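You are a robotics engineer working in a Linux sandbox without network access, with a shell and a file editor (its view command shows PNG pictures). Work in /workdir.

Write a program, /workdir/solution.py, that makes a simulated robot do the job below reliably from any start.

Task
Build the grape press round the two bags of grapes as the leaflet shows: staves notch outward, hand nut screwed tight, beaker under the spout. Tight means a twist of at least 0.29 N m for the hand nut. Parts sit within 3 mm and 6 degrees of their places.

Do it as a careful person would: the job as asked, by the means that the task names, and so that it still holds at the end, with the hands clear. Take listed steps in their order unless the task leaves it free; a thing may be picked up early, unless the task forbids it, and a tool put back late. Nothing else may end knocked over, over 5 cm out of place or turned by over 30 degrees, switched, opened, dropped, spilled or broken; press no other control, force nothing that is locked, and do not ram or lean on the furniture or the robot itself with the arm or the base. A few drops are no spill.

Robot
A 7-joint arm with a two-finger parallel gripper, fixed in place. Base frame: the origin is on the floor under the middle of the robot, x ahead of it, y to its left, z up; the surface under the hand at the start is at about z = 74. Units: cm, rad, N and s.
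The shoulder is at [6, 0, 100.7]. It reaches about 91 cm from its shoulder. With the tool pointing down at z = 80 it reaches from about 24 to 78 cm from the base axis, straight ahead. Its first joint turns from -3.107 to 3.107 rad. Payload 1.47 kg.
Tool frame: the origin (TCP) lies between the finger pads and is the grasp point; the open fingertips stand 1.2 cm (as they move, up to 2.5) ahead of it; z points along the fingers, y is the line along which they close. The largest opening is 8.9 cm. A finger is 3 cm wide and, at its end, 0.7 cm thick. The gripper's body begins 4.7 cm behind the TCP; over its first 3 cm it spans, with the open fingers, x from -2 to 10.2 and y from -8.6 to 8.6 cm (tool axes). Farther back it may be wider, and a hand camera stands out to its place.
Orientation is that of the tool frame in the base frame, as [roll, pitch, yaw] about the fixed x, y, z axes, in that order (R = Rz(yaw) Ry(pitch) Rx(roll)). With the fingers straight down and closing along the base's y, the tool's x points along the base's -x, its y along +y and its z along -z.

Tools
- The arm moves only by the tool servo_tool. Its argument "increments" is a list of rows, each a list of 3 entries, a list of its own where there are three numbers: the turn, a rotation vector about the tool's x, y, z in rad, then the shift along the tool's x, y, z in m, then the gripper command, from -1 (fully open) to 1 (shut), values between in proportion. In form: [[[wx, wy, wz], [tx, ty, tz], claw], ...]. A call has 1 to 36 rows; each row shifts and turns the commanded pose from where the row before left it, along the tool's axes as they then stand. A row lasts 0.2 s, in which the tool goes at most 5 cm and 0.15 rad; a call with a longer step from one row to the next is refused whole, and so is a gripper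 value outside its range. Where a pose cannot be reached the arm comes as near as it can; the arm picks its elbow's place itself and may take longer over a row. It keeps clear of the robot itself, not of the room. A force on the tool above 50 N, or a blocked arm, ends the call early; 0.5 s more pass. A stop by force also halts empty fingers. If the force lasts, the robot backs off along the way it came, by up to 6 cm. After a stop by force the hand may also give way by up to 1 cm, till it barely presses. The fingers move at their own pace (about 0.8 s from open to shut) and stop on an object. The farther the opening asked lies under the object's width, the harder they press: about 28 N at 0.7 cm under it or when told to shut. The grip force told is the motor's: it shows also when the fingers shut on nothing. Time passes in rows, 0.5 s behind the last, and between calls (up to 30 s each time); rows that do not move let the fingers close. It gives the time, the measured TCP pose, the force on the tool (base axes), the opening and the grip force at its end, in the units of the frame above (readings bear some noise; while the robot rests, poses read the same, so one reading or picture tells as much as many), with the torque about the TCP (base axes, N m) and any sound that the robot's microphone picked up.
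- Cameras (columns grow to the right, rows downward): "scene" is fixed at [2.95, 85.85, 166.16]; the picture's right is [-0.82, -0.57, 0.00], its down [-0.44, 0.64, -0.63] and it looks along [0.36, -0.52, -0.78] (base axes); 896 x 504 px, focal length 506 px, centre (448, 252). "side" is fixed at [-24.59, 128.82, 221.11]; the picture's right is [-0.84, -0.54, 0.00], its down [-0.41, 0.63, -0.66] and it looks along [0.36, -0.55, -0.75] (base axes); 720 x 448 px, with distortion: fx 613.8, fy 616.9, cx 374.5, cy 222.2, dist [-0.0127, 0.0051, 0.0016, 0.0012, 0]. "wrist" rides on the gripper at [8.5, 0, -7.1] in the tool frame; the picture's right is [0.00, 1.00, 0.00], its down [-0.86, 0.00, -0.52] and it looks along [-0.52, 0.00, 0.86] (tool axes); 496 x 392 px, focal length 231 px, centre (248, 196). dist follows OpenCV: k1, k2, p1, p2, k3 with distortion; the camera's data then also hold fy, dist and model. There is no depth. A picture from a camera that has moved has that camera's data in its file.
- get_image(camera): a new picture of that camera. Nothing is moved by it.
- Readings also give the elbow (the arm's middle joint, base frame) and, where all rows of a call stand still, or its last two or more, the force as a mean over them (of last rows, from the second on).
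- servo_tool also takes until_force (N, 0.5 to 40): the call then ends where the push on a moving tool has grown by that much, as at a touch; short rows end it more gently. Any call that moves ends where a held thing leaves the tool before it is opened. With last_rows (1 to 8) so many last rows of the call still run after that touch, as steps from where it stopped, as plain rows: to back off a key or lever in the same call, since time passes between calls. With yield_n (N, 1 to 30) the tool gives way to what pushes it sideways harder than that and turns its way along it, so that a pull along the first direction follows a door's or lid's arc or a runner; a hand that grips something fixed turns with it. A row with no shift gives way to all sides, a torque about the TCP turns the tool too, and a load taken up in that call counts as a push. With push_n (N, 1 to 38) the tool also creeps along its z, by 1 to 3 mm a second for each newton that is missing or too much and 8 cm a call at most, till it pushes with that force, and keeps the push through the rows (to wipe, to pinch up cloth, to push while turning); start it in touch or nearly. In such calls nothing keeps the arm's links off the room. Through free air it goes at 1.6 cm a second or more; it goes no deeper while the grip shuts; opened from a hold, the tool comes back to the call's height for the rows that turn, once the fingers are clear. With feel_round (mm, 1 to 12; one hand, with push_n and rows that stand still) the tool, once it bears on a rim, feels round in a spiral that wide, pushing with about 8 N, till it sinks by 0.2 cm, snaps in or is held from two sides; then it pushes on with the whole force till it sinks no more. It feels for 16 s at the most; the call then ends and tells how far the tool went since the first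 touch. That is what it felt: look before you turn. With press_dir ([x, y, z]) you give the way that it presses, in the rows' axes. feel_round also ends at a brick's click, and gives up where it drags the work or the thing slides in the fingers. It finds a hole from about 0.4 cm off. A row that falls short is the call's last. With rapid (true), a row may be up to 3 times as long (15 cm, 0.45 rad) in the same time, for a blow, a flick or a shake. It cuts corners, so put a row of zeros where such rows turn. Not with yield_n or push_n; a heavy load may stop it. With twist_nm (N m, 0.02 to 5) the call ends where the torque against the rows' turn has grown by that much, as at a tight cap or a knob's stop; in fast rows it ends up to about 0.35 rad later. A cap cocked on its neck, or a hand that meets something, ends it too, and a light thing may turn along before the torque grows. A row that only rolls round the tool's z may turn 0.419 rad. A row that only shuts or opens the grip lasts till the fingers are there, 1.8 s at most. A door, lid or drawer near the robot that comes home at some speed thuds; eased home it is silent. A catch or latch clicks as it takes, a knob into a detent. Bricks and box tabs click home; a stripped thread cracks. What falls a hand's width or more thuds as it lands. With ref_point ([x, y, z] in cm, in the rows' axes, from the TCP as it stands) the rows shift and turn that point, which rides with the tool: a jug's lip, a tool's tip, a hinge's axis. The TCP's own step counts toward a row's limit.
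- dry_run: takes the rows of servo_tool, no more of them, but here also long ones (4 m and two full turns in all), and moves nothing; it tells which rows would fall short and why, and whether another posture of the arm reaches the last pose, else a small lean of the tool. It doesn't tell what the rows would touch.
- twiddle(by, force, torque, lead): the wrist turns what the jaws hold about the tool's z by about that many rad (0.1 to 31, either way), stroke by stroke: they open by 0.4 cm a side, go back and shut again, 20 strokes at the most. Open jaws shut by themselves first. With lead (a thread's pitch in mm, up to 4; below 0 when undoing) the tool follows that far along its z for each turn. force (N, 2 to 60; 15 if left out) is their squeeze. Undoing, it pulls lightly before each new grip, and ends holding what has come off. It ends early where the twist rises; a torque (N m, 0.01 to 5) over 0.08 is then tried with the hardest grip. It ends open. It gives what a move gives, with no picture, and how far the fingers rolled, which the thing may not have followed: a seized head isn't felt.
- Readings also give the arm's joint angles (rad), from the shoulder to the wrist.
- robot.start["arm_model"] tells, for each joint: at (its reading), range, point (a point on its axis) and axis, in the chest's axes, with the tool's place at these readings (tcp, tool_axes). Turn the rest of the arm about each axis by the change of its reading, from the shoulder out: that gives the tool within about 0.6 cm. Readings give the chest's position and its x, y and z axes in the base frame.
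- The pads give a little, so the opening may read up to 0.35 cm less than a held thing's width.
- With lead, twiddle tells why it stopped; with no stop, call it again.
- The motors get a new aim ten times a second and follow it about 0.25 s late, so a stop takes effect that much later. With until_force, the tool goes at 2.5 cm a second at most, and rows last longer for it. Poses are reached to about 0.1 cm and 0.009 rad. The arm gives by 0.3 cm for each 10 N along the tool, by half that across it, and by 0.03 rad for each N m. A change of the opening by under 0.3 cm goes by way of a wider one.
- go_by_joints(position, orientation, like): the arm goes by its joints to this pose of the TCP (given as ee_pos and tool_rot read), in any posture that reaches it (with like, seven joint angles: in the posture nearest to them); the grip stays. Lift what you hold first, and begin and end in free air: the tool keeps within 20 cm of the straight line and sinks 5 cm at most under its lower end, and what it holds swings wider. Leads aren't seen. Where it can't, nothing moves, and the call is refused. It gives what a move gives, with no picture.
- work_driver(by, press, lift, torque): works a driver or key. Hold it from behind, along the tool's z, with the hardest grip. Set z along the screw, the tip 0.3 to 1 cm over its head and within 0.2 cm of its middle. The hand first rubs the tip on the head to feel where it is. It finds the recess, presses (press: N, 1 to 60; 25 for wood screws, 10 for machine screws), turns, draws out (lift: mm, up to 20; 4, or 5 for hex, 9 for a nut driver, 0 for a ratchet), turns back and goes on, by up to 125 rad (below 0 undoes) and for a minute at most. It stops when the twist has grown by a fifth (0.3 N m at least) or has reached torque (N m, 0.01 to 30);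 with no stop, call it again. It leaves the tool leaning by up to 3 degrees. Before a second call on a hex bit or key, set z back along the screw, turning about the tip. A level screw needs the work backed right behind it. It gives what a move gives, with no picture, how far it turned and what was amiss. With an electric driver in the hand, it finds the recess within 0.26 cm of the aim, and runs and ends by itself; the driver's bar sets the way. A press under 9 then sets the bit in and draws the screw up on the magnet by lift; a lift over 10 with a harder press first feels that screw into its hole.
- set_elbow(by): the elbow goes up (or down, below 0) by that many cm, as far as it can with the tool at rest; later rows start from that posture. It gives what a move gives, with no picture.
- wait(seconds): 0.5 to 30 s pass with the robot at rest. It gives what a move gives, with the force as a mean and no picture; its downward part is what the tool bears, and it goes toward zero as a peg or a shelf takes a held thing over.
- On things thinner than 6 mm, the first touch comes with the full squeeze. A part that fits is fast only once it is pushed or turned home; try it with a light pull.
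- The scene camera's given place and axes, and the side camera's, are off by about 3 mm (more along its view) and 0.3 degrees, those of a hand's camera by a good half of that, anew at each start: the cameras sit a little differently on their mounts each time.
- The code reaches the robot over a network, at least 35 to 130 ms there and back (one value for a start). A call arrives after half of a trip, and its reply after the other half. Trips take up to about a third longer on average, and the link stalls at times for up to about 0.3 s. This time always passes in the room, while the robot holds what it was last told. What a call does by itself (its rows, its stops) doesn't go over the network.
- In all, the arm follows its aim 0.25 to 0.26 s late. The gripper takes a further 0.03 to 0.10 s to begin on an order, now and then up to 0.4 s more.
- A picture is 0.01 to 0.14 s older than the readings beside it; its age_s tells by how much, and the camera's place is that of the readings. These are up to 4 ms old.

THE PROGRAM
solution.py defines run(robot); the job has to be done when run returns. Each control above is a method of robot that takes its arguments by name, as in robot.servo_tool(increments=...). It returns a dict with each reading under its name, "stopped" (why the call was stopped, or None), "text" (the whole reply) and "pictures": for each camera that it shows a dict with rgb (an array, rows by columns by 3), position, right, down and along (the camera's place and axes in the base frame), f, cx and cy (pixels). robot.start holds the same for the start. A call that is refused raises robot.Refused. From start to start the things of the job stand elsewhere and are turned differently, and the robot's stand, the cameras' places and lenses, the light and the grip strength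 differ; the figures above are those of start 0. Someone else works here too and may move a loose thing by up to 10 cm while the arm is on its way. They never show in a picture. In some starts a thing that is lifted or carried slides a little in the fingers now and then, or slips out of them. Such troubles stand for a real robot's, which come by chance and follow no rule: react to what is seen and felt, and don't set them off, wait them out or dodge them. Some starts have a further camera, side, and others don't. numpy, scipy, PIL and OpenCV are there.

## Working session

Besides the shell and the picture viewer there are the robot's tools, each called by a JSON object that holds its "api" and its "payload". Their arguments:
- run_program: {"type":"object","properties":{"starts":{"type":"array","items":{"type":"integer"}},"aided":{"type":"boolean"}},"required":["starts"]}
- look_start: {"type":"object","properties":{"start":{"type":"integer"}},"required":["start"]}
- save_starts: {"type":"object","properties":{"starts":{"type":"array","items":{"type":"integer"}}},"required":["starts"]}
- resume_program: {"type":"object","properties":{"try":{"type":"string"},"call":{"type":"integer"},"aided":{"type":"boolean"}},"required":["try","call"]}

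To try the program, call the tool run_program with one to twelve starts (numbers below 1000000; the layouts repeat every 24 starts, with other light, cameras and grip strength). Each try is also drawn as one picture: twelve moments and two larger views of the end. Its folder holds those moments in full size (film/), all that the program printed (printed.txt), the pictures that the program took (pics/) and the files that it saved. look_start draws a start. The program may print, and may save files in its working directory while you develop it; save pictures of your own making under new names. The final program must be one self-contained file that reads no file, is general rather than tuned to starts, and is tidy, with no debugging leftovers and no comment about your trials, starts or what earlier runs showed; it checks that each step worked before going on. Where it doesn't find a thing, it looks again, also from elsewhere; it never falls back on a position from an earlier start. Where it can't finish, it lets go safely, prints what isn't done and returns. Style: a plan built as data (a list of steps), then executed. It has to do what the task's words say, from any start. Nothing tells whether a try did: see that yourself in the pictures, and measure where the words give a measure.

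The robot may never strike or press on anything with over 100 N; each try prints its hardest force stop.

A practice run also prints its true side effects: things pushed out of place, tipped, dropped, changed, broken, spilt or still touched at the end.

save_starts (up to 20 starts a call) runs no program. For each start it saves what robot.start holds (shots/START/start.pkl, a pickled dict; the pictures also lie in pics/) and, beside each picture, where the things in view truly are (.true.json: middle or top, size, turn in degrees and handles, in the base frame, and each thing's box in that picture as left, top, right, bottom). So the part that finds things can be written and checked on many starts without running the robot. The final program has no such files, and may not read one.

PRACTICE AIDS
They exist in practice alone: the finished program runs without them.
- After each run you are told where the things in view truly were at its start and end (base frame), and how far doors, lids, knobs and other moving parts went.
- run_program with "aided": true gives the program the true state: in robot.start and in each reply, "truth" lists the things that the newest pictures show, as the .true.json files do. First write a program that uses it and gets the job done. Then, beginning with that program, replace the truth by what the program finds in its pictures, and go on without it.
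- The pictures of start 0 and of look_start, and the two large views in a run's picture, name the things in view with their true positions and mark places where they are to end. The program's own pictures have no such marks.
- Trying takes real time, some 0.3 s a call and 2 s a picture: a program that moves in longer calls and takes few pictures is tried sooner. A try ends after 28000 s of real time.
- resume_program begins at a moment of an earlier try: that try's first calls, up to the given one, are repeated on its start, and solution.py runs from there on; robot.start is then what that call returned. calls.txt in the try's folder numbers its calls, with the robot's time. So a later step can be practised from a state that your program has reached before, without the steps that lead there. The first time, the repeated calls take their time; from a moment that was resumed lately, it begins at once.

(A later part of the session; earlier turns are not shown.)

```bash
cd /workdir && ls -la . dev dev/src runs && cat dev/src/a_geom.py dev/src/b_models.py
```

```text
.:
total 76
drwxr-xr-x  8 agent agent  4096 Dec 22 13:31 .
drwxr-xr-x 22 root  root   4096 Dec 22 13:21 ..
drwxr-xr-x  3 agent agent  4096 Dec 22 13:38 dev
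-rw-r--r--  1 agent agent   562 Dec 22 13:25 mont.py
drwxr-xr-x  2 agent agent  4096 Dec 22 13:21 pics
drwxr-xr-x 20 agent agent  4096 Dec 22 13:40 runs
drwxr-xr-x 26 agent agent  4096 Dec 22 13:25 shots
-rw-r--r--  1 agent agent 35965 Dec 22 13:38 solution.py
drwxr-xr-x  3 agent agent  4096 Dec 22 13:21 start0
drwxr-xr-x  2 agent agent  4096 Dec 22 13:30 v

dev:
total 52
drwxr-xr-x 3 agent agent 4096 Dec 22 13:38 .
drwxr-xr-x 8 agent agent 4096 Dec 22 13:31 ..
-rw-r--r-- 1 agent agent  256 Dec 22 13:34 D0.npy
-rw-r--r-- 1 agent agent 2236 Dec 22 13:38 collect.py
-rw-r--r-- 1 agent agent 1828 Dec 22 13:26 ex_base.py
-rw-r--r-- 1 agent agent 1844 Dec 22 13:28 kin.py
-rw-r--r-- 1 agent agent  707 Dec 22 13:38 lib.py
-rw-r--r-- 1 agent agent 1894 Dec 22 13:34 m1.py
-rw-r--r-- 1 agent agent 3158 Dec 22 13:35 m2.py
-rw-r--r-- 1 agent agent 3519 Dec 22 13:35 m3.py
-rw-r--r-- 1 agent agent 2145 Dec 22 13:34 meas.py
drwxr-xr-x 2 agent agent 4096 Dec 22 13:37 src
-rw-r--r-- 1 agent agent 1518 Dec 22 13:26 u.py

dev/src:
total 52
drwxr-xr-x 2 agent agent 4096 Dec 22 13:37 .
drwxr-xr-x 3 agent agent 4096 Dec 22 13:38 ..
-rw-r--r-- 1 agent agent 7354 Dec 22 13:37 a_geom.py
-rw-r--r-- 1 agent agent 5723 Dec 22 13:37 b_models.py
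-rw-r--r-- 1 agent agent 9142 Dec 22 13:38 c_vision.py
-rw-r--r-- 1 agent agent 5996 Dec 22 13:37 d_search.py
-rw-r--r-- 1 agent agent 5514 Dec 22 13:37 e_arm.py

runs:
total 80
drwxr-xr-x 20 agent agent 4096 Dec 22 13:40 .
drwxr-xr-x  8 agent agent 4096 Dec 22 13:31 ..
drwxr-xr-x  3 agent agent 4096 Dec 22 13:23 002_start1
drwxr-xr-x  4 agent agent 4096 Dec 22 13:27 004_start0
drwxr-xr-x  4 agent agent 4096 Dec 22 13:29 005_start0
drwxr-xr-x  4 agent agent 4096 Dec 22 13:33 006_start0
drwxr-xr-x  4 agent agent 4096 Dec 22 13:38 007_start24
drwxr-xr-x  4 agent agent 4096 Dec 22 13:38 007_start25
drwxr-xr-x  4 agent agent 4096 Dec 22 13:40 008_start24
drwxr-xr-x  4 agent agent 4096 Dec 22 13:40 008_start25
drwxr-xr-x  4 agent agent 4096 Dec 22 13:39 008_start26
drwxr-xr-x  4 agent agent 4096 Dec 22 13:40 008_start27
drwxr-xr-x  4 agent agent 4096 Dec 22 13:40 008_start28
drwxr-xr-x  4 agent agent 4096 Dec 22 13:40 008_start29
drwxr-xr-x  4 agent agent 4096 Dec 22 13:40 008_start30
drwxr-xr-x  4 agent agent 4096 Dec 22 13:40 008_start31
drwxr-xr-x  4 agent agent 4096 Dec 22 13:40 008_start32
drwxr-xr-x  4 agent agent 4096 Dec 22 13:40 008_start33
drwxr-xr-x  4 agent agent 4096 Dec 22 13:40 008_start34
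drwxr-xr-x  4 agent agent 4096 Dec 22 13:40 008_start35
"""Builds the grape press round the two bags of grapes, in the order of the leaflet.

Every part has a small solid model. Its pose is found by laying the model's edges over
pictures from the hand camera: before it is gripped, while it is held and after it is placed.
Units are cm, rad, N and s; a pose is a 4 x 4 matrix in the robot's base frame.
"""
from dataclasses import dataclass, field
from functools import cache, cached_property
from itertools import product

import cv2
import numpy as np
from numpy import pi
from numpy.linalg import inv, norm
from scipy.spatial import ConvexHull
from scipy.spatial.transform import Rotation

# ---------------------------------------------------------------- poses and solids


def shift(x=0.0, y=0.0, z=0.0):
    pose = np.eye(4)
    pose[:3, 3] = x, y, z
    return pose


def turn(x=0.0, y=0.0, z=0.0):
    """The pose of a rotation vector."""
    pose = np.eye(4)
    pose[:3, :3] = cv2.Rodrigues(np.array([x, y, z], float))[0]
    return pose


def screw(six):
    """The pose of a shift (three numbers) and a rotation vector (three more)."""
    return shift(*six[:3]) @ turn(*six[3:])


def unscrew(pose):
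    return np.r_[pose[:3, 3], Rotation.from_matrix(pose[:3, :3]).as_rotvec()]


def moved(pose, points):
    return np.asarray(points, float) @ pose[:3, :3].T + pose[:3, 3]


def unit(vectors):
    return vectors / np.maximum(norm(vectors, axis=-1, keepdims=True), 1e-9)


def wrap(angle):
    return (angle + pi) % (2 * pi) - pi


def bearing(vector):
    return np.arctan2(vector[1], vector[0])


def apart(a, b):
    """The distance and the angle between two poses."""
    six = unscrew(inv(a) @ b)
    return norm(six[:3]), norm(six[3:])


def circle(radius, count=32, phase=0.0):
    angles = phase + np.arange(count) * 2 * pi / count
    return np.c_[radius * np.cos(angles), radius * np.sin(angles)]


def octagon(apothem):
    return circle(apothem / np.cos(pi / 8), 8, -pi / 8)


def rectangle(x0, x1, y0, y1):
    return np.array([[x0, y0], [x1, y0], [x1, y1], [x0, y1]], float)


def segment(radius, cut, count):
    """The part of a circle beyond the line y = cut."""
    first = np.arcsin(cut / radius)
    angles = np.linspace(first, pi - first, count + 1)
    return radius * np.c_[np.cos(angles), np.sin(angles)]


def level(outline, *heights):
    """The corners of an outline at each of some heights."""
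    return np.vstack([np.c_[outline, np.full(len(outline), z)] for z in heights])


def box(x0, x1, y0, y1, z0, z1):
    return level(rectangle(x0, x1, y0, y1), z0, z1)


def faces_of(corners):
    """The planes of the convex hull, as outward normal and offset."""
    planes = ConvexHull(corners).equations
    same = np.abs(planes[:, None] - planes).max(axis=2) < 1e-4
    return planes[~np.tril(same, -1).any(axis=1)]


def edges_of(corners):
    """The hull's edges, each as its two ends and the normals of its two faces."""
    planes = faces_of(corners)
    on = np.abs(corners @ planes[:, :3].T + planes[:, 3]) < 1e-4
    shared = np.triu(on.T.astype(int) @ on, 1)
    return [(*corners[on[:, i] & on[:, j]], planes[i, :3], planes[j, :3])
            for i, j in zip(*np.nonzero(shared == 2))]


def outline(points, normal=(0, 0, 1), closed=True):
    """Edges that lie in a face, such as the rim of a hole."""
    normal = np.array(normal, float)
    edges = [(a, b, normal, normal) for a, b in zip(points, np.roll(points, -1, axis=0))]
    return edges if closed else edges[:-1]


def along_edges(edges, step):
    """Cuts edges into short stretches. Gives their middles, spans and the normals beside them."""
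    rows = []
    for a, b, left, right in edges:
        count = max(1, round(norm(b - a) / step))
        rows += [(a + (b - a) * (i + 0.5) / count, (b - a) / count, left, right) for i in range(count)]
    return np.reshape(rows, (-1, 4, 3)).swapaxes(0, 1)


class Shape:
    """A union of convex solids, with sample points along the edges that a camera may see.

    The edges are those of `solids` and the `lines`; `bulk` only takes up room.
    """

    def __init__(self, solids=(), lines=(), bulk=(), step=0.4):
        self.solids = [*solids, *bulk]
        self.corners = np.vstack(self.solids)
        self.radius = norm(self.corners, axis=1).max()
        self.low, self.high = self.corners.min(axis=0), self.corners.max(axis=0)
        self.middle = (self.low + self.high) / 2
        planes = [faces_of(solid) for solid in self.solids]
        self.planes = np.vstack(planes).astype(np.float32)
        self.starts = np.cumsum([0] + [len(p) for p in planes[:-1]])
        edges = [*lines, *(edge for solid in solids for edge in edges_of(solid))]
        self.points, self.spans, self.left, self.right = along_edges(edges, step)
        bend = np.sum(self.left * self.right, axis=1)
        self.sharp = (bend < 0.6) | (bend > 0.99999)

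    @cached_property
    def frame(self):
        """Points on all corners and edges: where two shapes meet, one's frame is in the other."""
        edges = [edge for solid in self.solids for edge in edges_of(solid)]
        return np.vstack([self.corners, along_edges(edges, 0.8)[0]])

    def over_planes(self, points):
        return np.float32(points) @ self.planes[:, :3].T + self.planes[:, 3]

    def distance(self, points):
        """About how far points lie outside the shape; below zero inside it."""
        return np.maximum.reduceat(self.over_planes(points), self.starts, axis=1).min(axis=1)

    def hides(self, points, eye, margin):
        """Which points the shape, grown by a margin, hides from the eye."""
        here, there = self.over_planes(points) - margin, self.over_planes(eye) - margin
        with np.errstate(divide="ignore", invalid="ignore"):
            crossing = here / (here - there)
        enter = np.where(here > 0, np.where(there > 0, 2, crossing), 0)
        leave = np.where((here <= 0) & (there > 0), crossing, 1)
        return (np.maximum.reduceat(enter, self.starts, axis=1)
                < np.minimum.reduceat(leave, self.starts, axis=1)).any(axis=1)

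    def seen_from(self, eye):
        """The numbers of the edge points that show from the eye."""
        sight = eye - self.points
        left, right = np.sum(sight * self.left, axis=1) > 0, np.sum(sight * self.right, axis=1) > 0
        chosen = np.flatnonzero((left != right) | (self.sharp & left))
        return chosen[~self.hides(self.points[chosen], eye, -0.02)]


@dataclass(eq=False)
class Body:
    shape: Shape
    pose: np.ndarray

    @property
    def middle(self):
        return moved(self.pose, self.shape.middle)

    @property
    def lowest(self):
        return (self.shape.corners @ self.pose[2, :3]).min() + self.pose[2, 3]


def gap(body, others, enough=1.0):
    """The distance from a body to the nearest of the others, counted up to `enough`."""
    for other in others:
        if norm(body.pose[:3, 3] - other.pose[:3, 3]) > body.shape.radius + other.shape.radius + enough:
            continue
        for a, b in ((body, other), (other, body)):
            points = moved(inv(b.pose) @ a.pose, a.shape.frame)
            reach = (b.shape.high - b.shape.low) / 2 + max(enough, 0)
            near = (np.abs(points - b.shape.middle) < reach).all(axis=1)
            if near.any():
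                enough = min(enough, b.shape.distance(points[near]).min())
    return enough


# ---------------------------------------------------------------- models of the things

TABLE = 74.0
BOARD = 1.1
DOWN = np.diag([1.0, -1, -1, 1])


def drum(radius, *heights, count=32):
    return level(circle(radius, count), *heights)


def ring_shape(radius, hole, height):
    return Shape([drum(radius, 0, height)], outline(drum(hole, height, count=16))
                 + outline(drum(hole, 0, count=16), (0, 0, -1)))


def press_shape():
    """The base of the press. Its origin is on the table under the spindle, x toward the spout."""
    rims = [circle(radius, 24, pi / 24) for radius in (8.3, 7.93)]
    lines = outline(level(octagon(6.29), 9.2)) + outline(level(octagon(4.66), 9.16))
    lines += outline(level(rectangle(-8.78, 14.39, -8.59, 8.59), BOARD))
    lines += outline(drum(0.48, 21.03, count=12))
    for rim in rims:
        lines += outline(level(rim, 8.82), closed=False)
    for radius in (2.7, 3.0):
        lines += outline(drum(radius, BOARD) + [11.38, 0, 0])
    strokes = [[[8.1, side * 1.11, 8.82], [10.3, side * 1.11, 7.74]] for side in (-1, 1)]
    bulk = [box(-8.8, 14.4, -8.6, 8.6, 0, BOARD), drum(4.6, 0, 1.8, count=12), drum(3.2, 0, 7, count=8),
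            level(rims[0], 6.9, 7.3), box(-4.7, 4.7, -0.58, 0.58, 7, 8.75),
            np.vstack([drum(0.6, 7, 20.85, count=12), drum(0.48, 21.03, count=12)]),
            np.vstack([box(7.9, 8, -1.1, 1.1, 6.9, 8.8), box(10.3, 10.4, -1.1, 1.1, 6.9, 7.7)])]
    for k in range(8):
        spin = turn(z=k * pi / 4)
        strokes += [moved(spin, [[x, -1.6, z], [x, 1.6, z]]) for x, z in ((5.91, 9.2), (4.98, 9.16))]
        strokes += [moved(spin, [[5, y, 9.16], [5.8, y, 9.16]]) for y in (-1.73, 1.73)]
        bulk.append(moved(spin, level(np.vstack([octagon(6.29)[:2], octagon(4.68)[:2]]), 7, 9.16)))
        bulk.append(moved(spin, level(np.vstack([rims[0][:4], rims[1][:4:3]]), 7, 8.82)))
    for stroke in strokes:
        lines += outline(np.array(stroke), closed=False)
    return Shape(lines=lines, bulk=bulk, step=0.5)


def rack_shape():
    """The rack on its board. Its origin is on the table amid the eight pockets."""
    rails, lines = [], outline(level(rectangle(-13, 13, -6.3, 23.6), BOARD))
    for y in (-3.1, 3.1):
        rails += [box(-12, 12, y + side * 0.56, y + side * 1.29, BOARD, 3.3) for side in (-1, 1)]
        for x, half in product((-6.2, 0, 6.2), (0.59, 1.29)):
            lines += outline(level(rectangle(x - half, x + half, y - 0.56, y + 0.56), 3.3))[1::2]
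    return Shape(rails, lines, [box(-13, 13, -6.3, 23.6, 0, BOARD)], step=0.8)


def leaflet_shape():
    lean = turn(x=1.06)
    sheet = moved(lean, level(rectangle(-21, 21, 0.8, 30.6), 0))
    return Shape(lines=outline(sheet, lean[:3, 2]), bulk=[np.vstack([sheet, sheet * [1, 1, 0]])], step=1)


def bag_shape():
    plan = segment(4.5, 0.74, 10) - [0, 2.65]
    return Shape([np.vstack([level(0.93 * plan, 0), level(plan, 0.4, 5.35),
                             level(0.92 * plan - [0, 0.05], 5.78)])])


def stave_shape():
    """A stave, upright, with its notch toward -y."""
    tenon = np.vstack([box(-1.7, 1.7, -0.15, 0.45, 7.2, 8.75), level(rectangle(-1.7, 1.7, 0.11, 0.45), 9.2)])
    return Shape([box(-1.7, 1.7, -0.45, 0.45, 0, 7.2), tenon], step=0.25)


def hoop_shape():
    wall = level(np.vstack([octagon(6)[:2], octagon(5.72)[:2]]), 0, 1.6)
    walls = [moved(turn(z=k * pi / 4), wall) for k in range(8)]
    lines = [edge for solid in walls for edge in edges_of(solid) if norm(edge[1] - edge[0]) > 3]
    return Shape([box(side * 6, side * 8.4, -0.56, 0.56, 0, 1.6) for side in (-1, 1)], lines, walls)


def nut_shape():
    lobes = np.vstack([tip + circle(0.9, 18, bearing(tip) - pi / 6)[:4] for tip in circle(1.66, 6)])
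    knob = np.vstack([level(0.95 * lobes, 1.0, 2.6), level(lobes, 1.25, 2.35)])
    return Shape([knob, drum(1.3, 0, 1.0, count=20)], outline(drum(0.64, 2.6, count=16))
                 + outline(drum(0.64, 0, count=16), (0, 0, -1)))


def fingertip(opening):
    """How far the fingertips stand ahead of the TCP."""
    return np.sqrt(5.5 ** 2 - (opening / 2 - 0.9) ** 2) - 2.99


@cache
def hand_shape(opening):
    """The gripper with its camera and the wrist, in the tool frame."""
    pad, tip = opening / 2, fingertip(opening)
    finger = [box(-1.5, 1.5, pad, pad + 0.7, tip - 2.2, tip),
              box(-1.6, 1.6, pad, pad + 1.15, tip - 4, tip - 2.1),
              np.vstack([box(-1.6, 1.6, pad + 0.4, pad + 1.7, tip - 5.1, tip - 4),
                         box(-1.6, 1.6, 1.3, 2.7, -8, -7)]),
              np.vstack([box(-1, 1, pad + 1, pad + 1.7, tip - 4.6, tip - 4),
                         box(-1, 1, pad + 2, pad + 3.3, tip - 6.7, tip - 5.6), box(-1, 1, 3, 4.8, -9.5, -9)])]
    body = [box(-2, 2, -5.2, 5.2, -7.7, -4.7),
            np.vstack([level(rectangle(-2, 2, -5.2, 5.2), -7.7), box(-3.8, 3.8, -4.6, 4.6, -15, -11)]),
            box(-6, -3, -2.2, 2.2, -13.6, -9), drum(5, -30, -15, count=8),
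            box(7.2, 11.2, -2.2, 2.2, -10.3, -6.2),
            np.vstack([box(3, 4, -0.6, 0.6, -13.8, -12), box(8, 9, -0.6, 0.6, -10, -8.3)])]
    return Shape(bulk=finger + [solid * [1, -1, 1] for solid in finger] + body)


PRESS, RACK, LEAFLET = press_shape(), rack_shape(), leaflet_shape()
TRAY = Shape([box(-16, 16, -13, 13, 0, BOARD)], step=1)
SHAPES = {
    "beaker": Shape([drum(2.6, 0, 4.6)], outline(drum(2.3, 4.6))),
    "bag": bag_shape(),
    "stave": stave_shape(),
    "hoop": hoop_shape(),
    "plate": Shape([level(segment(4.85, 0.66, 12) - [0, 2.6], 0, 1.2), box(-3.08, 3.08, -0.6, 0.6, 1.2, 2.6)]),
    "block": Shape([box(-3.9, 3.9, -1, 1, 0, 2.2)]),
    "disc": ring_shape(2.78, 0.68, 1.2),
    "washer": ring_shape(1.5, 0.67, 0.6),
    "nut": nut_shape(),
}
```

```bash
cd /workdir && cat dev/src/c_vision.py dev/src/d_search.py dev/src/e_arm.py dev/collect.py dev/lib.py dev/u.py
```

```text
# ---------------------------------------------------------------- laying models over pictures


def camera_pose(picture):
    pose = shift(*picture["position"])
    axes = np.array([picture["right"], picture["down"], picture["along"]]).T
    pose[:3, :3] = Rotation.from_matrix(axes).as_matrix()
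    return pose


class View:
    """A picture with its camera. `hand` is the gripper as it stands in that picture."""

    def __init__(self, picture, pose, hand=None):
        self.rgb, self.pose, self.hand = picture["rgb"], pose, hand
        self.focal = picture["f"]
        self.centre = np.array([picture["cx"], picture["cy"]]) - 0.5
        self.size = np.array(self.rgb.shape[1::-1])
        self.smooth = cv2.GaussianBlur(np.float32(self.rgb), (0, 0), 0.6)
        tone = 24 * np.sqrt(self.smooth + 16)
        self.slope_x = cv2.Scharr(tone, cv2.CV_32F, 1, 0, scale=1 / 32)
        self.slope_y = cv2.Scharr(tone, cv2.CV_32F, 0, 1, scale=1 / 32)
        self.free = np.zeros(self.rgb.shape[:2], np.uint8)
        self.free[3:-3, 3:-3] = 1
        self.edge_maps = {}
        if hand:
            covered = self.cover(hand)
            self.free[cv2.dilate(covered, np.ones((7, 7), np.uint8)) > 0] = 0

    @property
    def eye(self):
        return self.pose[:3, 3]

    def project(self, points):
        local = (points - self.eye) @ self.pose[:3, :3]
        return self.centre + self.focal * local[..., :2] / np.maximum(local[..., 2:], 0.05)

    def on_plane(self, pixels, height):
        """Where the rays of some pixels meet a level plane."""
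        pixels = np.atleast_2d(pixels)
        rays = np.c_[(pixels - self.centre) / self.focal, np.ones(len(pixels))] @ self.pose[:3, :3].T
        return self.eye + rays * (height - self.eye[2]) / np.minimum(rays[:, 2:], -0.01)

    def cells(self, pixels):
        """Row and column of pixels, kept inside the picture."""
        whole = np.clip(pixels + 0.5, 0, self.size - 1).astype(np.int32)
        return whole[..., 1], whole[..., 0]

    def shows(self, points):
        return self.free[self.cells(self.project(points))] > 0

    def cover(self, body):
        """The mask of the pixels that a body covers."""
        mask = np.zeros(self.rgb.shape[:2], np.uint8)
        for solid in body.shape.solids:
            corners = moved(body.pose, solid)
            if ((corners - self.eye) @ self.pose[:3, 2]).min() > 1:
                cv2.fillConvexPoly(mask, cv2.convexHull(np.int32(np.round(self.project(corners)))), 1)
        return mask

    def visible(self, shape, pose, others=()):
        """The numbers of a shape's edge points that this view should show."""
        chosen = shape.seen_from(moved(inv(pose), self.eye))
        chosen = chosen[self.shows(moved(pose, shape.points[chosen]))]
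        sight = unit(pose[:3, 3] - self.eye)
        for other in others:
            aside = norm(np.cross(sight, other.pose[:3, 3] - self.eye))
            if aside < shape.radius + other.shape.radius:
                back = inv(other.pose)
                points = moved(back @ pose, shape.points[chosen])
                chosen = chosen[~other.shape.hides(points, moved(back, self.eye), -0.08)]
        return chosen

    @cached_property
    def ridges(self):
        """For each of eight slants, how distinct (0 to 1) an edge of that slant is at each pixel."""
        layers = []
        for slant in np.arange(8) * pi / 8:
            nx, ny = float(-np.sin(slant)), float(np.cos(slant))
            slope = self.slope_x * nx + self.slope_y * ny
            layers.append(np.sqrt(cv2.transform(slope * slope, np.ones((1, 3)))))
        ridges = []
        for k, across in enumerate(layers):
            step = 2.5 * np.array([-np.sin(k * pi / 8), np.cos(k * pi / 8)])
            sides = [cv2.warpAffine(across, np.c_[np.eye(2), side * step], tuple(self.size)) for side in (-1, 1)]
            rise = np.maximum(across - np.maximum((sides[0] + sides[1]) / 2, 2 * layers[k - 4]), 0)
            ridges.append(np.uint8(255 * rise ** 2 / (rise ** 2 + 5.0 ** 2)) * self.free)
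        return np.array(ridges)

    def edge_map(self, blur):
        """The ridges, spread over some pixels. It is zero only where the picture shows nothing."""
        if blur not in self.edge_maps:
            layers = []
            for layer in self.ridges:
                best = np.maximum(layer, 1)
                for k in range(1, blur + 1):
                    layer = cv2.dilate(layer, cv2.getStructuringElement(k % 2, (3, 3)))
                    best = np.maximum(best, cv2.convertScaleAbs(layer, alpha=1 - (k / (blur + 0.7)) ** 2))
                layers.append(best * self.free)
            self.edge_maps[blur] = np.array(layers)
        return self.edge_maps[blur]

    def find_edges(self, points, spans, reach):
        """Seeks an edge within `reach` pixels across each stretch of a model's edge.

        Gives where it is, its normal, how distinct it is (0 to 1) and the stretch's length.
        """
        pixels = self.project(points)
        along = self.project(points + spans / 2) - self.project(points - spans / 2)
        normals = unit(along) @ [[0, 1], [-1, 0]]
        offsets = np.arange(-reach - 2.5, reach + 2.6, 0.5)
        grid = np.float32(pixels[:, None] + offsets[:, None] * normals[:, None])
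        sx, sy = (cv2.remap(s, grid, None, cv2.INTER_CUBIC) for s in (self.slope_x, self.slope_y))
        nx, ny = np.float32(normals.T[:, :, None, None])
        across, askew = norm(sx * nx + sy * ny, axis=2), norm(sx * ny - sy * nx, axis=2)
        peak, before, after = across[:, 5:-5], across[:, 4:-6], across[:, 6:-4]
        rise = peak - np.maximum(np.minimum(across[:, :-10], across[:, 10:]), 1.5 * askew[:, 5:-5])
        rise = np.maximum(rise, 0) * ((peak >= before) & (peak > after))
        quality = rise ** 2 / (rise ** 2 + 4.0 ** 2)
        merit = rise / (rise + 12) * np.exp(-0.5 * (offsets[5:-5] / (0.8 * reach)) ** 2)
        best = np.arange(len(points)), merit.argmax(axis=1)
        bend = np.maximum(2 * peak[best] - before[best] - after[best], 1e-6)
        offset = offsets[5:-5][best[1]] + np.clip(0.25 * (after[best] - before[best]) / bend, -0.25, 0.25)
        return pixels + offset[:, None] * normals, normals, quality[best], norm(along, axis=1)

    def misfit(self, points, found, normals):
        """How far points lie from their edges in pixels, and its slope as each point moves."""
        local = (points - self.eye) @ self.pose[:3, :3]
        depth = np.maximum(local[:, 2:], 0.05)
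        slope = np.c_[normals, -np.sum(normals * local[:, :2] / depth, axis=1)] * self.focal / depth
        return np.sum((self.project(points) - found) * normals, axis=1), slope @ self.pose[:3, :3].T


def slopes_in(frame, points, slope):
    """The slopes of a misfit as its points are shifted and turned along a frame's axes."""
    local = slope @ frame[:3, :3]
    return np.c_[local, np.cross(moved(inv(frame), points), local)]


def match_edges(view, shape, pose, chosen, reach):
    points = shape.points[chosen]
    found, normals, quality, length = view.find_edges(
        moved(pose, points), shape.spans[chosen] @ pose[:3, :3].T, reach)
    return points, found, normals, quality, np.minimum(length / 4, 1)


def fit(shape, pose, views, reaches=(5, 3, 2, 1.5), others=(), leeway=(1, 1, 1, 0.3, 0.3, 0.3),
        frame=None):
    """Moves a pose till the shape's edges lie on those of the pictures.

    `leeway` tells how far the pose may be off, along and about the axes of `frame`.
    """
    frame = shift(*pose[:3, 3]) if frame is None else frame
    first, in_frame, stiffness = frame, inv(frame) @ pose, np.diag(1 / np.square(leeway))
    for reach in reaches:
        chosen = [(view, view.visible(shape, pose, others)) for view in views]
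        matches = [(view, *match_edges(view, shape, pose, c, reach)) for view, c in chosen if len(c)]
        for spread in (0.6 * reach, 0.4 * reach, 0.3 * reach):
            normal, pull = stiffness.copy(), stiffness @ unscrew(inv(first) @ frame)
            for view, points, found, normals, quality, share in matches:
                points = moved(pose, points)
                error, slope = view.misfit(points, found, normals)
                rows = slopes_in(frame, points, slope)
                weight = quality * share / (1 + (error / spread) ** 2) ** 2 / (0.5 * reach) ** 2
                normal += rows.T @ (rows * weight[:, None])
                pull += rows.T @ (weight * error)
            frame = frame @ screw(-np.linalg.solve(normal, pull))
            pose = frame @ in_frame
    return pose


def support(shape, pose, views, others=()):
    """The share of the shape's visible edges that the pictures bear out."""
    borne, total = 0.0, 1.0
    for view in views:
        chosen = view.visible(shape, pose, others)
        if len(chosen):
            points, found, normals, quality, share = match_edges(view, shape, pose, chosen, 1.5)
            error = view.misfit(moved(pose, points), found, normals)[0]
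            borne += np.sum(share * quality * np.exp(-0.5 * error ** 2))
            total += share.sum()
    return borne / total


# ---------------------------------------------------------------- searching pictures for a shape

SIGHTS = np.array([[np.cos(up) * np.cos(a), np.cos(up) * np.sin(a), np.sin(up)]
                   for up in np.radians(np.arange(-80, 81, 20))
                   for a in np.linspace(0, 2 * pi, round(4 + 14 * np.cos(up)), endpoint=False) + 0.1])


@cache
def sketches(shape):
    """For each line of sight, both ends of some short stretches of the edges that show."""
    table = []
    for sight in SIGHTS:
        seen = shape.seen_from(shape.middle + 35 * sight)
        seen = seen if len(seen) else np.arange(len(shape.points))
        run = np.cumsum(norm(np.cross(shape.spans[seen], sight), axis=1))
        seen = seen[np.searchsorted(run, (np.arange(48) + 0.5) / 48 * run[-1])]
        table.append(np.vstack([shape.points[seen], shape.points[seen] + 0.2 * unit(shape.spans[seen])]))
    return np.float32(table).swapaxes(1, 2).copy()


def likeness(shape, poses, views, blur):
    """A quick score for many poses: how well edges within `blur` pixels match their sketches."""
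    score, count = np.zeros(len(poses)), np.zeros(len(poses))
    middles = poses[:, :3, :3] @ shape.middle + poses[:, :3, 3]
    for view in views:
        shown = np.flatnonzero(view.shows(middles) & (norm(middles - view.eye, axis=1) < 0.26 * view.focal))
        for first in range(0, len(shown), 4000):
            some = shown[first:first + 4000]
            local = np.float32(inv(view.pose) @ poses[some])
            sight = np.einsum("ni,nij->nj", view.eye - middles[some], poses[some, :3, :3])
            ends = local[:, :3, :3] @ sketches(shape)[(sight @ SIGHTS.T).argmax(axis=1)] + local[:, :3, 3:]
            u, v = (ends[:, k] / ends[:, 2] * view.focal + float(view.centre[k] + 0.5) for k in (0, 1))
            slant = np.int32(np.arctan2(v[:, 48:] - v[:, :48], u[:, 48:] - u[:, :48]) * (8 / pi) + 8.5) & 7
            found = view.edge_map(blur)[slant, np.int32(np.clip(v[:, :48], 0, view.size[1] - 1)),
                                        np.int32(np.clip(u[:, :48], 0, view.size[0] - 1))]
            score[some] += found.sum(axis=1) / 255
            count[some] += np.count_nonzero(found, axis=1)
    return score / (count + 12)


def scatter(spots, rests, yaws):
    """All poses made of a spot, a way to rest and a turn about the upright."""
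    stances = np.array([turn(z=yaw) @ rest for rest in rests for yaw in yaws])
    poses = np.tile(stances, (len(spots), 1, 1))
    poses[:, :3, 3] += np.repeat(spots, len(stances), axis=0)
    return poses


def leaders(shape, poses, scores, count, spacing):
    """The best poses that differ from each other."""
    order = np.argsort(-scores)[:3000]
    marks = poses[order, :3, :3] @ np.array([shape.low, shape.high]).T + poses[order, :3, 3:]
    marks, chosen = marks.reshape(-1, 6), []
    while len(order) and len(chosen) < count:
        chosen.append(order[0])
        far = norm(marks - marks[0], axis=1) > spacing
        order, marks = order[far], marks[far]
    return poses[chosen]


def search(shape, poses, views, count=6, blur=5, stray=(0.5, 0.5, 0.4, 0.1, 0.1, 0.1)):
    """Picks the likeliest of some rough poses and betters each by trying others around it."""
    random = np.random.default_rng(0)
    poses = leaders(shape, poses, likeness(shape, poses, views, blur), 6 * count, 2.5)
    for size, blur in ((1, blur), (0.7, 3), (0.45, 2), (0.3, 2)):
        six = random.normal(size=(len(poses), 70, 6)) * stray * size
        six[:, 0] = 0
        tries = np.repeat(poses[:, None], 70, axis=1)
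        spins = Rotation.from_rotvec(six[..., 3:].reshape(-1, 3)).as_matrix().reshape(-1, 70, 3, 3)
        turned = spins @ tries[..., :3, :3]
        tries[..., :3, 3] += six[..., :3] + (tries[..., :3, :3] - turned) @ shape.middle
        tries[..., :3, :3] = turned
        scores = likeness(shape, tries.reshape(-1, 4, 4), views, blur).reshape(-1, 70)
        poses = tries[np.arange(len(poses)), scores.argmax(axis=1)]
    return leaders(shape, poses, scores.max(axis=1), count, 2.0)


def lattice(middle, half, step, heights=(TABLE,)):
    steps = np.arange(-half, half + step / 2, step)
    return np.array([(middle[0] + x, middle[1] + y, z) for x, y, z in product(steps, steps, heights)])


def red_patch(view):
    """Where the largest red patch lies at the height of the press's bowl, and its area in cm2."""
    red, green, blue = np.moveaxis(view.smooth, 2, 0)
    mask = np.uint8((red > 1.9 * green + 10) & (red > 1.6 * blue) & (green < 1.4 * blue + 12)) * view.free
    mask = cv2.morphologyEx(mask, cv2.MORPH_CLOSE, np.ones((7, 7), np.uint8))
    count, _, stats, middles = cv2.connectedComponentsWithStats(mask)
    if count < 2:
        return None, 0
    largest = 1 + stats[1:, 4].argmax()
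    place = view.on_plane(middles[largest], TABLE + 7.5)[0]
    return place, stats[largest, 4] * (norm(place - view.eye) / view.focal) ** 2


def calibrate(shape, pose, views):
    """Fits a standing shape's pose together with how the hand camera sits on its mount."""
    stiffness = 1 / np.square([1, 1, 0.01, 3e-4, 3e-4, 0.3] + [0.2] * 3 + [0.004] * 3)
    total = np.zeros(12)
    for reach in (4, 3, 3, 2, 2, 1.5, 1.5, 1, 1, 1):
        normal, pull = np.diag(stiffness), stiffness * total
        for view in views:
            points, found, normals, quality, share = match_edges(view, shape, pose, view.visible(shape, pose), reach)
            points = moved(pose, points)
            error, slope = view.misfit(points, found, normals)
            rows = np.c_[slopes_in(pose, points, slope), -slopes_in(view.pose, points, slope)]
            weight = quality * share / (1 + (2 * error / reach) ** 2)
            normal += rows.T @ (rows * weight[:, None])
            pull += rows.T @ (weight * error)
        step = -np.linalg.solve(normal, pull)
        total += step
        pose = pose @ screw(step[:6])
        for view in views:
            view.pose = view.pose @ screw(step[6:])
    return pose


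# ---------------------------------------------------------------- the arm

class Trouble(Exception):
    """A step did not work out."""


class Arm:
    """The robot's readings, its kinematics and its plain moves."""

    def __init__(self, robot):
        self.robot = robot
        model = robot.start["arm_model"]
        chest = shift(*robot.start["chest position"])
        chest[:3, :3] = np.transpose(robot.start["chest axes"])
        self.rest, self.limits = np.array(model["at"]), np.array(model["range"])
        self.pivots = moved(chest, model["point"])
        self.axes = unit(np.array(model["axis"]) @ chest[:3, :3].T)
        self.rest_pose = shift(*moved(chest, model["tcp"]))
        self.rest_pose[:3, :3] = Rotation.from_matrix(
            chest[:3, :3] @ np.transpose(model["tool_axes"])).as_matrix()
        self.shoulder = self.pivots[1]
        self.note(robot.start)
        self.aim = self.pose
        self.widest = max(self.opening, 8.8)
        self.claw = -1.0

    def note(self, reply):
        self.pose = shift(*reply["ee_pos"])
        self.pose[:3, :3] = Rotation.from_euler("xyz", reply["tool_rot"]).as_matrix()
        self.joints = np.array(reply["joint angles"])
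        self.opening, self.force = reply["opening"], np.array(reply["ft_force"])
        self.reply = reply
        return reply

    def hand(self, pose=None, opening=None):
        opening = self.opening if opening is None else opening
        return Body(hand_shape(round(opening, 1)), self.pose if pose is None else pose)

    def forward(self, joints):
        """The tool poses for rows of joint angles, with each joint's pivot and axis."""
        chain, pivots, axes = np.tile(np.eye(4), (len(joints), 1, 1)), [], []
        for pivot, axis, angles in zip(self.pivots, self.axes, (joints - self.rest).T):
            pivots.append(chain[:, :3, :3] @ pivot + chain[:, :3, 3])
            axes.append(chain[:, :3, :3] @ axis)
            link = np.tile(np.eye(4), (len(joints), 1, 1))
            link[:, :3, :3] = Rotation.from_rotvec(np.outer(angles, axis)).as_matrix()
            link[:, :3, 3] = pivot - link[:, :3, :3] @ pivot
            chain = chain @ link
        return chain @ self.rest_pose, np.stack(pivots, axis=1), np.stack(axes, axis=1)

    def solve(self, poses):
        """The joint angles of tool poses with the elbow up, and which poses are in easy reach."""
        poses = np.reshape(poses, (-1, 4, 4))
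        joints = np.tile([0, 0.2, 0, 1.9, 0, 1.0, 0], (len(poses), 1))
        joints[:, 0] = bearing((poses[:, :3, 3] - 25 * poses[:, :3, 2] - self.shoulder).T)
        joints[:, 6] = wrap(joints[:, 0] - bearing(poses[:, :3, 1].T) - pi / 2)
        busy = np.arange(len(poses))
        for _ in range(16):
            reached, pivots, axes = self.forward(joints[busy])
            twist = Rotation.from_matrix(poses[busy, :3, :3] @ reached[:, :3, :3].swapaxes(1, 2))
            error = np.c_[(poses[busy, :3, 3] - reached[:, :3, 3]) / 30, twist.as_rotvec()]
            rows = np.dstack([np.cross(axes, reached[:, None, :3, 3] - pivots) / 30, axes])
            rows[:, 2] = 0
            step = np.linalg.solve(rows @ rows.swapaxes(1, 2) + 1e-3 * np.eye(7), rows @ error[..., None])[..., 0]
            joints[busy] += step / np.maximum(1, np.abs(step).max(axis=1, keepdims=True) / 0.5)
            busy = busy[np.abs(error).max(axis=1) > 1e-3]
            if not len(busy):
                break
        joints = wrap(joints - [0, 0, 0, 1.5, 0, 0, 0]) + [0, 0, 0, 1.5, 0, 0, 0]
        spare = np.array([0.1, 0.1, 0.1, 0.02, 0.1, 0.1, 0.06])
        easy = ((joints > self.limits[:, 0] + spare) & (joints < self.limits[:, 1] - spare)).all(axis=1)
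        easy &= (joints[:, 3] > 0.62) & (joints[:, 5] > 0.15) & (np.abs(joints[:, 4]) < 1.9)
        easy[busy] = False
        return joints, easy

    def jump(self, pose):
        """Goes to a pose by the joints."""
        try:
            reply = self.robot.go_by_joints(
                position=pose[:3, 3].tolist(), like=self.solve(pose)[0][0].tolist(),
                orientation=Rotation.from_matrix(pose[:3, :3]).as_euler("xyz").tolist())
        except self.robot.Refused as refusal:
            raise Trouble(f"the arm refused a move: {refusal}") from refusal
        self.note(reply)
        self.aim = self.pose if reply["stopped"] else pose
        if reply["stopped"]:
            raise Trouble(reply["stopped"])

    def glide(self, pose, step=2.0, **options):
        """Goes straight to a pose in steps of that many cm. Gives why it stopped short, if it did."""
        six = unscrew(inv(self.aim) @ pose)
        count = int(max(norm(six[:3]) / step, norm(six[3:]) / min(0.12, 0.1 * step))) + 1
        rows = [[(six[3:] / count).tolist(),
                 (six[:3] @ turn(*six[3:] * i / count)[:3, :3] / count / 100).tolist(), self.claw]
                for i in range(count)]
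        for first in range(0, count, 36):
            stopped = self.note(self.robot.servo_tool(increments=rows[first:first + 36], **options))["stopped"]
            if stopped:
                self.aim = self.pose
                return stopped
        self.aim = pose
        if apart(self.pose, pose)[0] > 1.2:
            self.aim = self.pose
            raise Trouble("the arm fell short of a pose")
        return None

    def grip(self, opening):
        self.claw = float(np.clip(1 - 2 * opening / self.widest, -1, 1))
        self.note(self.robot.servo_tool(increments=[[[0, 0, 0], [0, 0, 0], self.claw]] * 2))

import pickle,time
def run(robot):
    np.set_printoptions(precision=3,suppress=True,linewidth=200)
    arm=Arm(robot); mount=inv(arm.pose)@camera_pose(robot.start['pictures']['wrist']); log=[]
    def snap():
        p=robot.get_image(camera='wrist')['pictures']['wrist']; log.append((p,arm.pose,arm.opening)); return View(p,arm.pose@mount,arm.hand())
    def look(t,dist,side,w=3):
        out=unit((t-arm.shoulder)*[1,1,0]);C=[];cost=[]
        for h,lean,off in product(np.arange(24)*pi/12,(0,.2,.4,.6),(.42,.2)):
            R=turn(*np.cross(out,[0,0,1])*lean)@turn(z=h)@DOWN
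            d=R[:3,:3]@[-np.sin(off),0,np.cos(off)]
            C.append(shift(*(t-d*dist-R[:3,:3]@mount[:3,3]))@R)
            cost.append(w*norm(d-[-.4*np.cos(side),-.4*np.sin(side),-.92])+lean)
        q,ok=arm.solve(np.array(C));cost=np.array(cost)+.05*abs(q-arm.joints).max(1)
        for i in np.argsort(cost):
            if ok[i] and arm.hand(C[i]).lowest>98: arm.jump(C[i]); return snap()
    sc=robot.start['pictures']['scene'];scene=View(sc,camera_pose(sc))
    place,area=red_patch(scene);print('red',place,area)
    arm.glide(shift(z=max(0,108-arm.pose[2,3]))@arm.pose)
    b=bearing(place-arm.shoulder)
    v=look(place,32,b+1.6);place,area=red_patch(v);print('red',place,area)
    t=time.process_time()
    C=search(PRESS,scatter(lattice(place,3,.75),[np.eye(4)],np.arange(48)*pi/24),[v],count=8,stray=(.3,.3,0,0,0,.05))
    C=[fit(PRESS,c,[v],leeway=(1,1,.1,.003,.003,.3)) for c in C];S=[support(PRESS,c,[v]) for c in C];T=C[np.argmax(S)];print(np.array(S),unscrew(T),time.process_time()-t)
    T=max((T@turn(z=k*pi/4) for k in range(8)),key=lambda T:support(PRESS,T,[v]))
    V=[v]+[look(moved(T,[0,0,9]),27,b+a) for a in (2.6,0.6,-0.8,-2.4)]
    T=shift(T[0,3],T[1,3],TABLE)@turn(z=bearing(T[:,0]))
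    T=calibrate(PRESS,T,V);m=inv(V[0].hand.pose)@V[0].pose;print('press',unscrew(T),'mount',unscrew(inv(mount)@m),np.array([support(PRESS,T,[v]) for v in V]));mount=m
    y=bearing(T[:,0])
    for x,s in ((-34,-.8),(-34,.8),(12,1.6),(38,2.3),(38,-2.3),(12,-1.6)):
        look(moved(T,[x,0,1]),37,y+s)
    pickle.dump(dict(log=log,mount=mount,press=T,scene=sc,truth=robot.start.get('truth')),open('survey.pkl','wb'))
    print(' '*3000)
from u import *
import time,sys
for _f in sorted(glob.glob('/workdir/dev/src/*.py')): exec(compile(open(_f).read(),_f,'exec'))
def draw(v,bodies,c=None,half=80,sc=4,col=(0,255,0),others=()):
    if half:
        c=v.project(moved(bodies[0][1],bodies[0][0].middle) if c is None else c); x0,y0=np.round(c-half).astype(int); size=(int(2*half*sc),)*2
    else: x0=y0=0; size=tuple(np.int32(v.size*sc))
    M=np.float32([[sc,0,-x0*sc],[0,sc,-y0*sc]]); im=cv2.warpAffine(v.rgb[:,:,::-1],M,size,flags=cv2.INTER_CUBIC)
    for s,T in bodies:
        for p in v.project(moved(T,s.points[v.visible(s,T,others)])): cv2.circle(im,tuple(np.int32((p-[x0,y0])*sc*16)),16 if sc>2 else 8,col,-1,cv2.LINE_AA,4)
    return im
import pickle,cv2,numpy as np,json,glob,os
from scipy.spatial.transform import Rotation as Rot
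np.set_printoptions(precision=3,suppress=True,linewidth=160)
def start(s): return pickle.load(open(f'/workdir/shots/{s}/start.pkl','rb'))
def truth(s):
    T={}
    for f in glob.glob(f'/workdir/shots/{s}/pics/*.true.json'):
        for t in json.load(open(f))['things']: T[(t['name'],tuple(t['centre']))]=t
    return list(T.values())
def ray(c,u,v):
    d=np.array(c['along'])+np.array(c['right'])*(u-c['cx'])/c['f']+np.array(c['down'])*(v-c['cy'])/c.get('fy',c['f'])
    return np.array(c['position'],float),d/np.linalg.norm(d)
def onz(c,u,v,z):
    o,d=ray(c,u,v); return o+d*(z-o[2])/d[2]
def tri(obs):
    A=np.zeros((3,3));b=np.zeros(3)
    for c,u,v in obs:
        o,d=ray(c,u,v);M=np.eye(3)-np.outer(d,d);A+=M;b+=M@o
    return np.linalg.solve(A,b)
def proj(c,P):
    q=(np.array(P,float)-c['position'])@np.array([c['right'],c['down'],c['along']]).T
    return np.stack([c['cx']+c['f']*q[...,0]/q[...,2],c['cy']+c.get('fy',c['f'])*q[...,1]/q[...,2]],-1)
def load(f):
    c=json.load(open(f.replace('.png','.json')));c={k:(np.array(v) if isinstance(v,list) else v) for k,v in c.items()};c['rgb']=cv2.imread(f)[:,:,::-1].copy();return c
def grid(ims,n):
    h=max(i.shape[0] for i in ims);w=max(i.shape[1] for i in ims)
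    ims=[cv2.copyMakeBorder(i,0,h-i.shape[0],0,w-i.shape[1],0) for i in ims]
    while len(ims)%n: ims.append(ims[0]*0)
    return np.vstack([np.hstack(ims[i:i+n]) for i in range(0,len(ims),n)])
```

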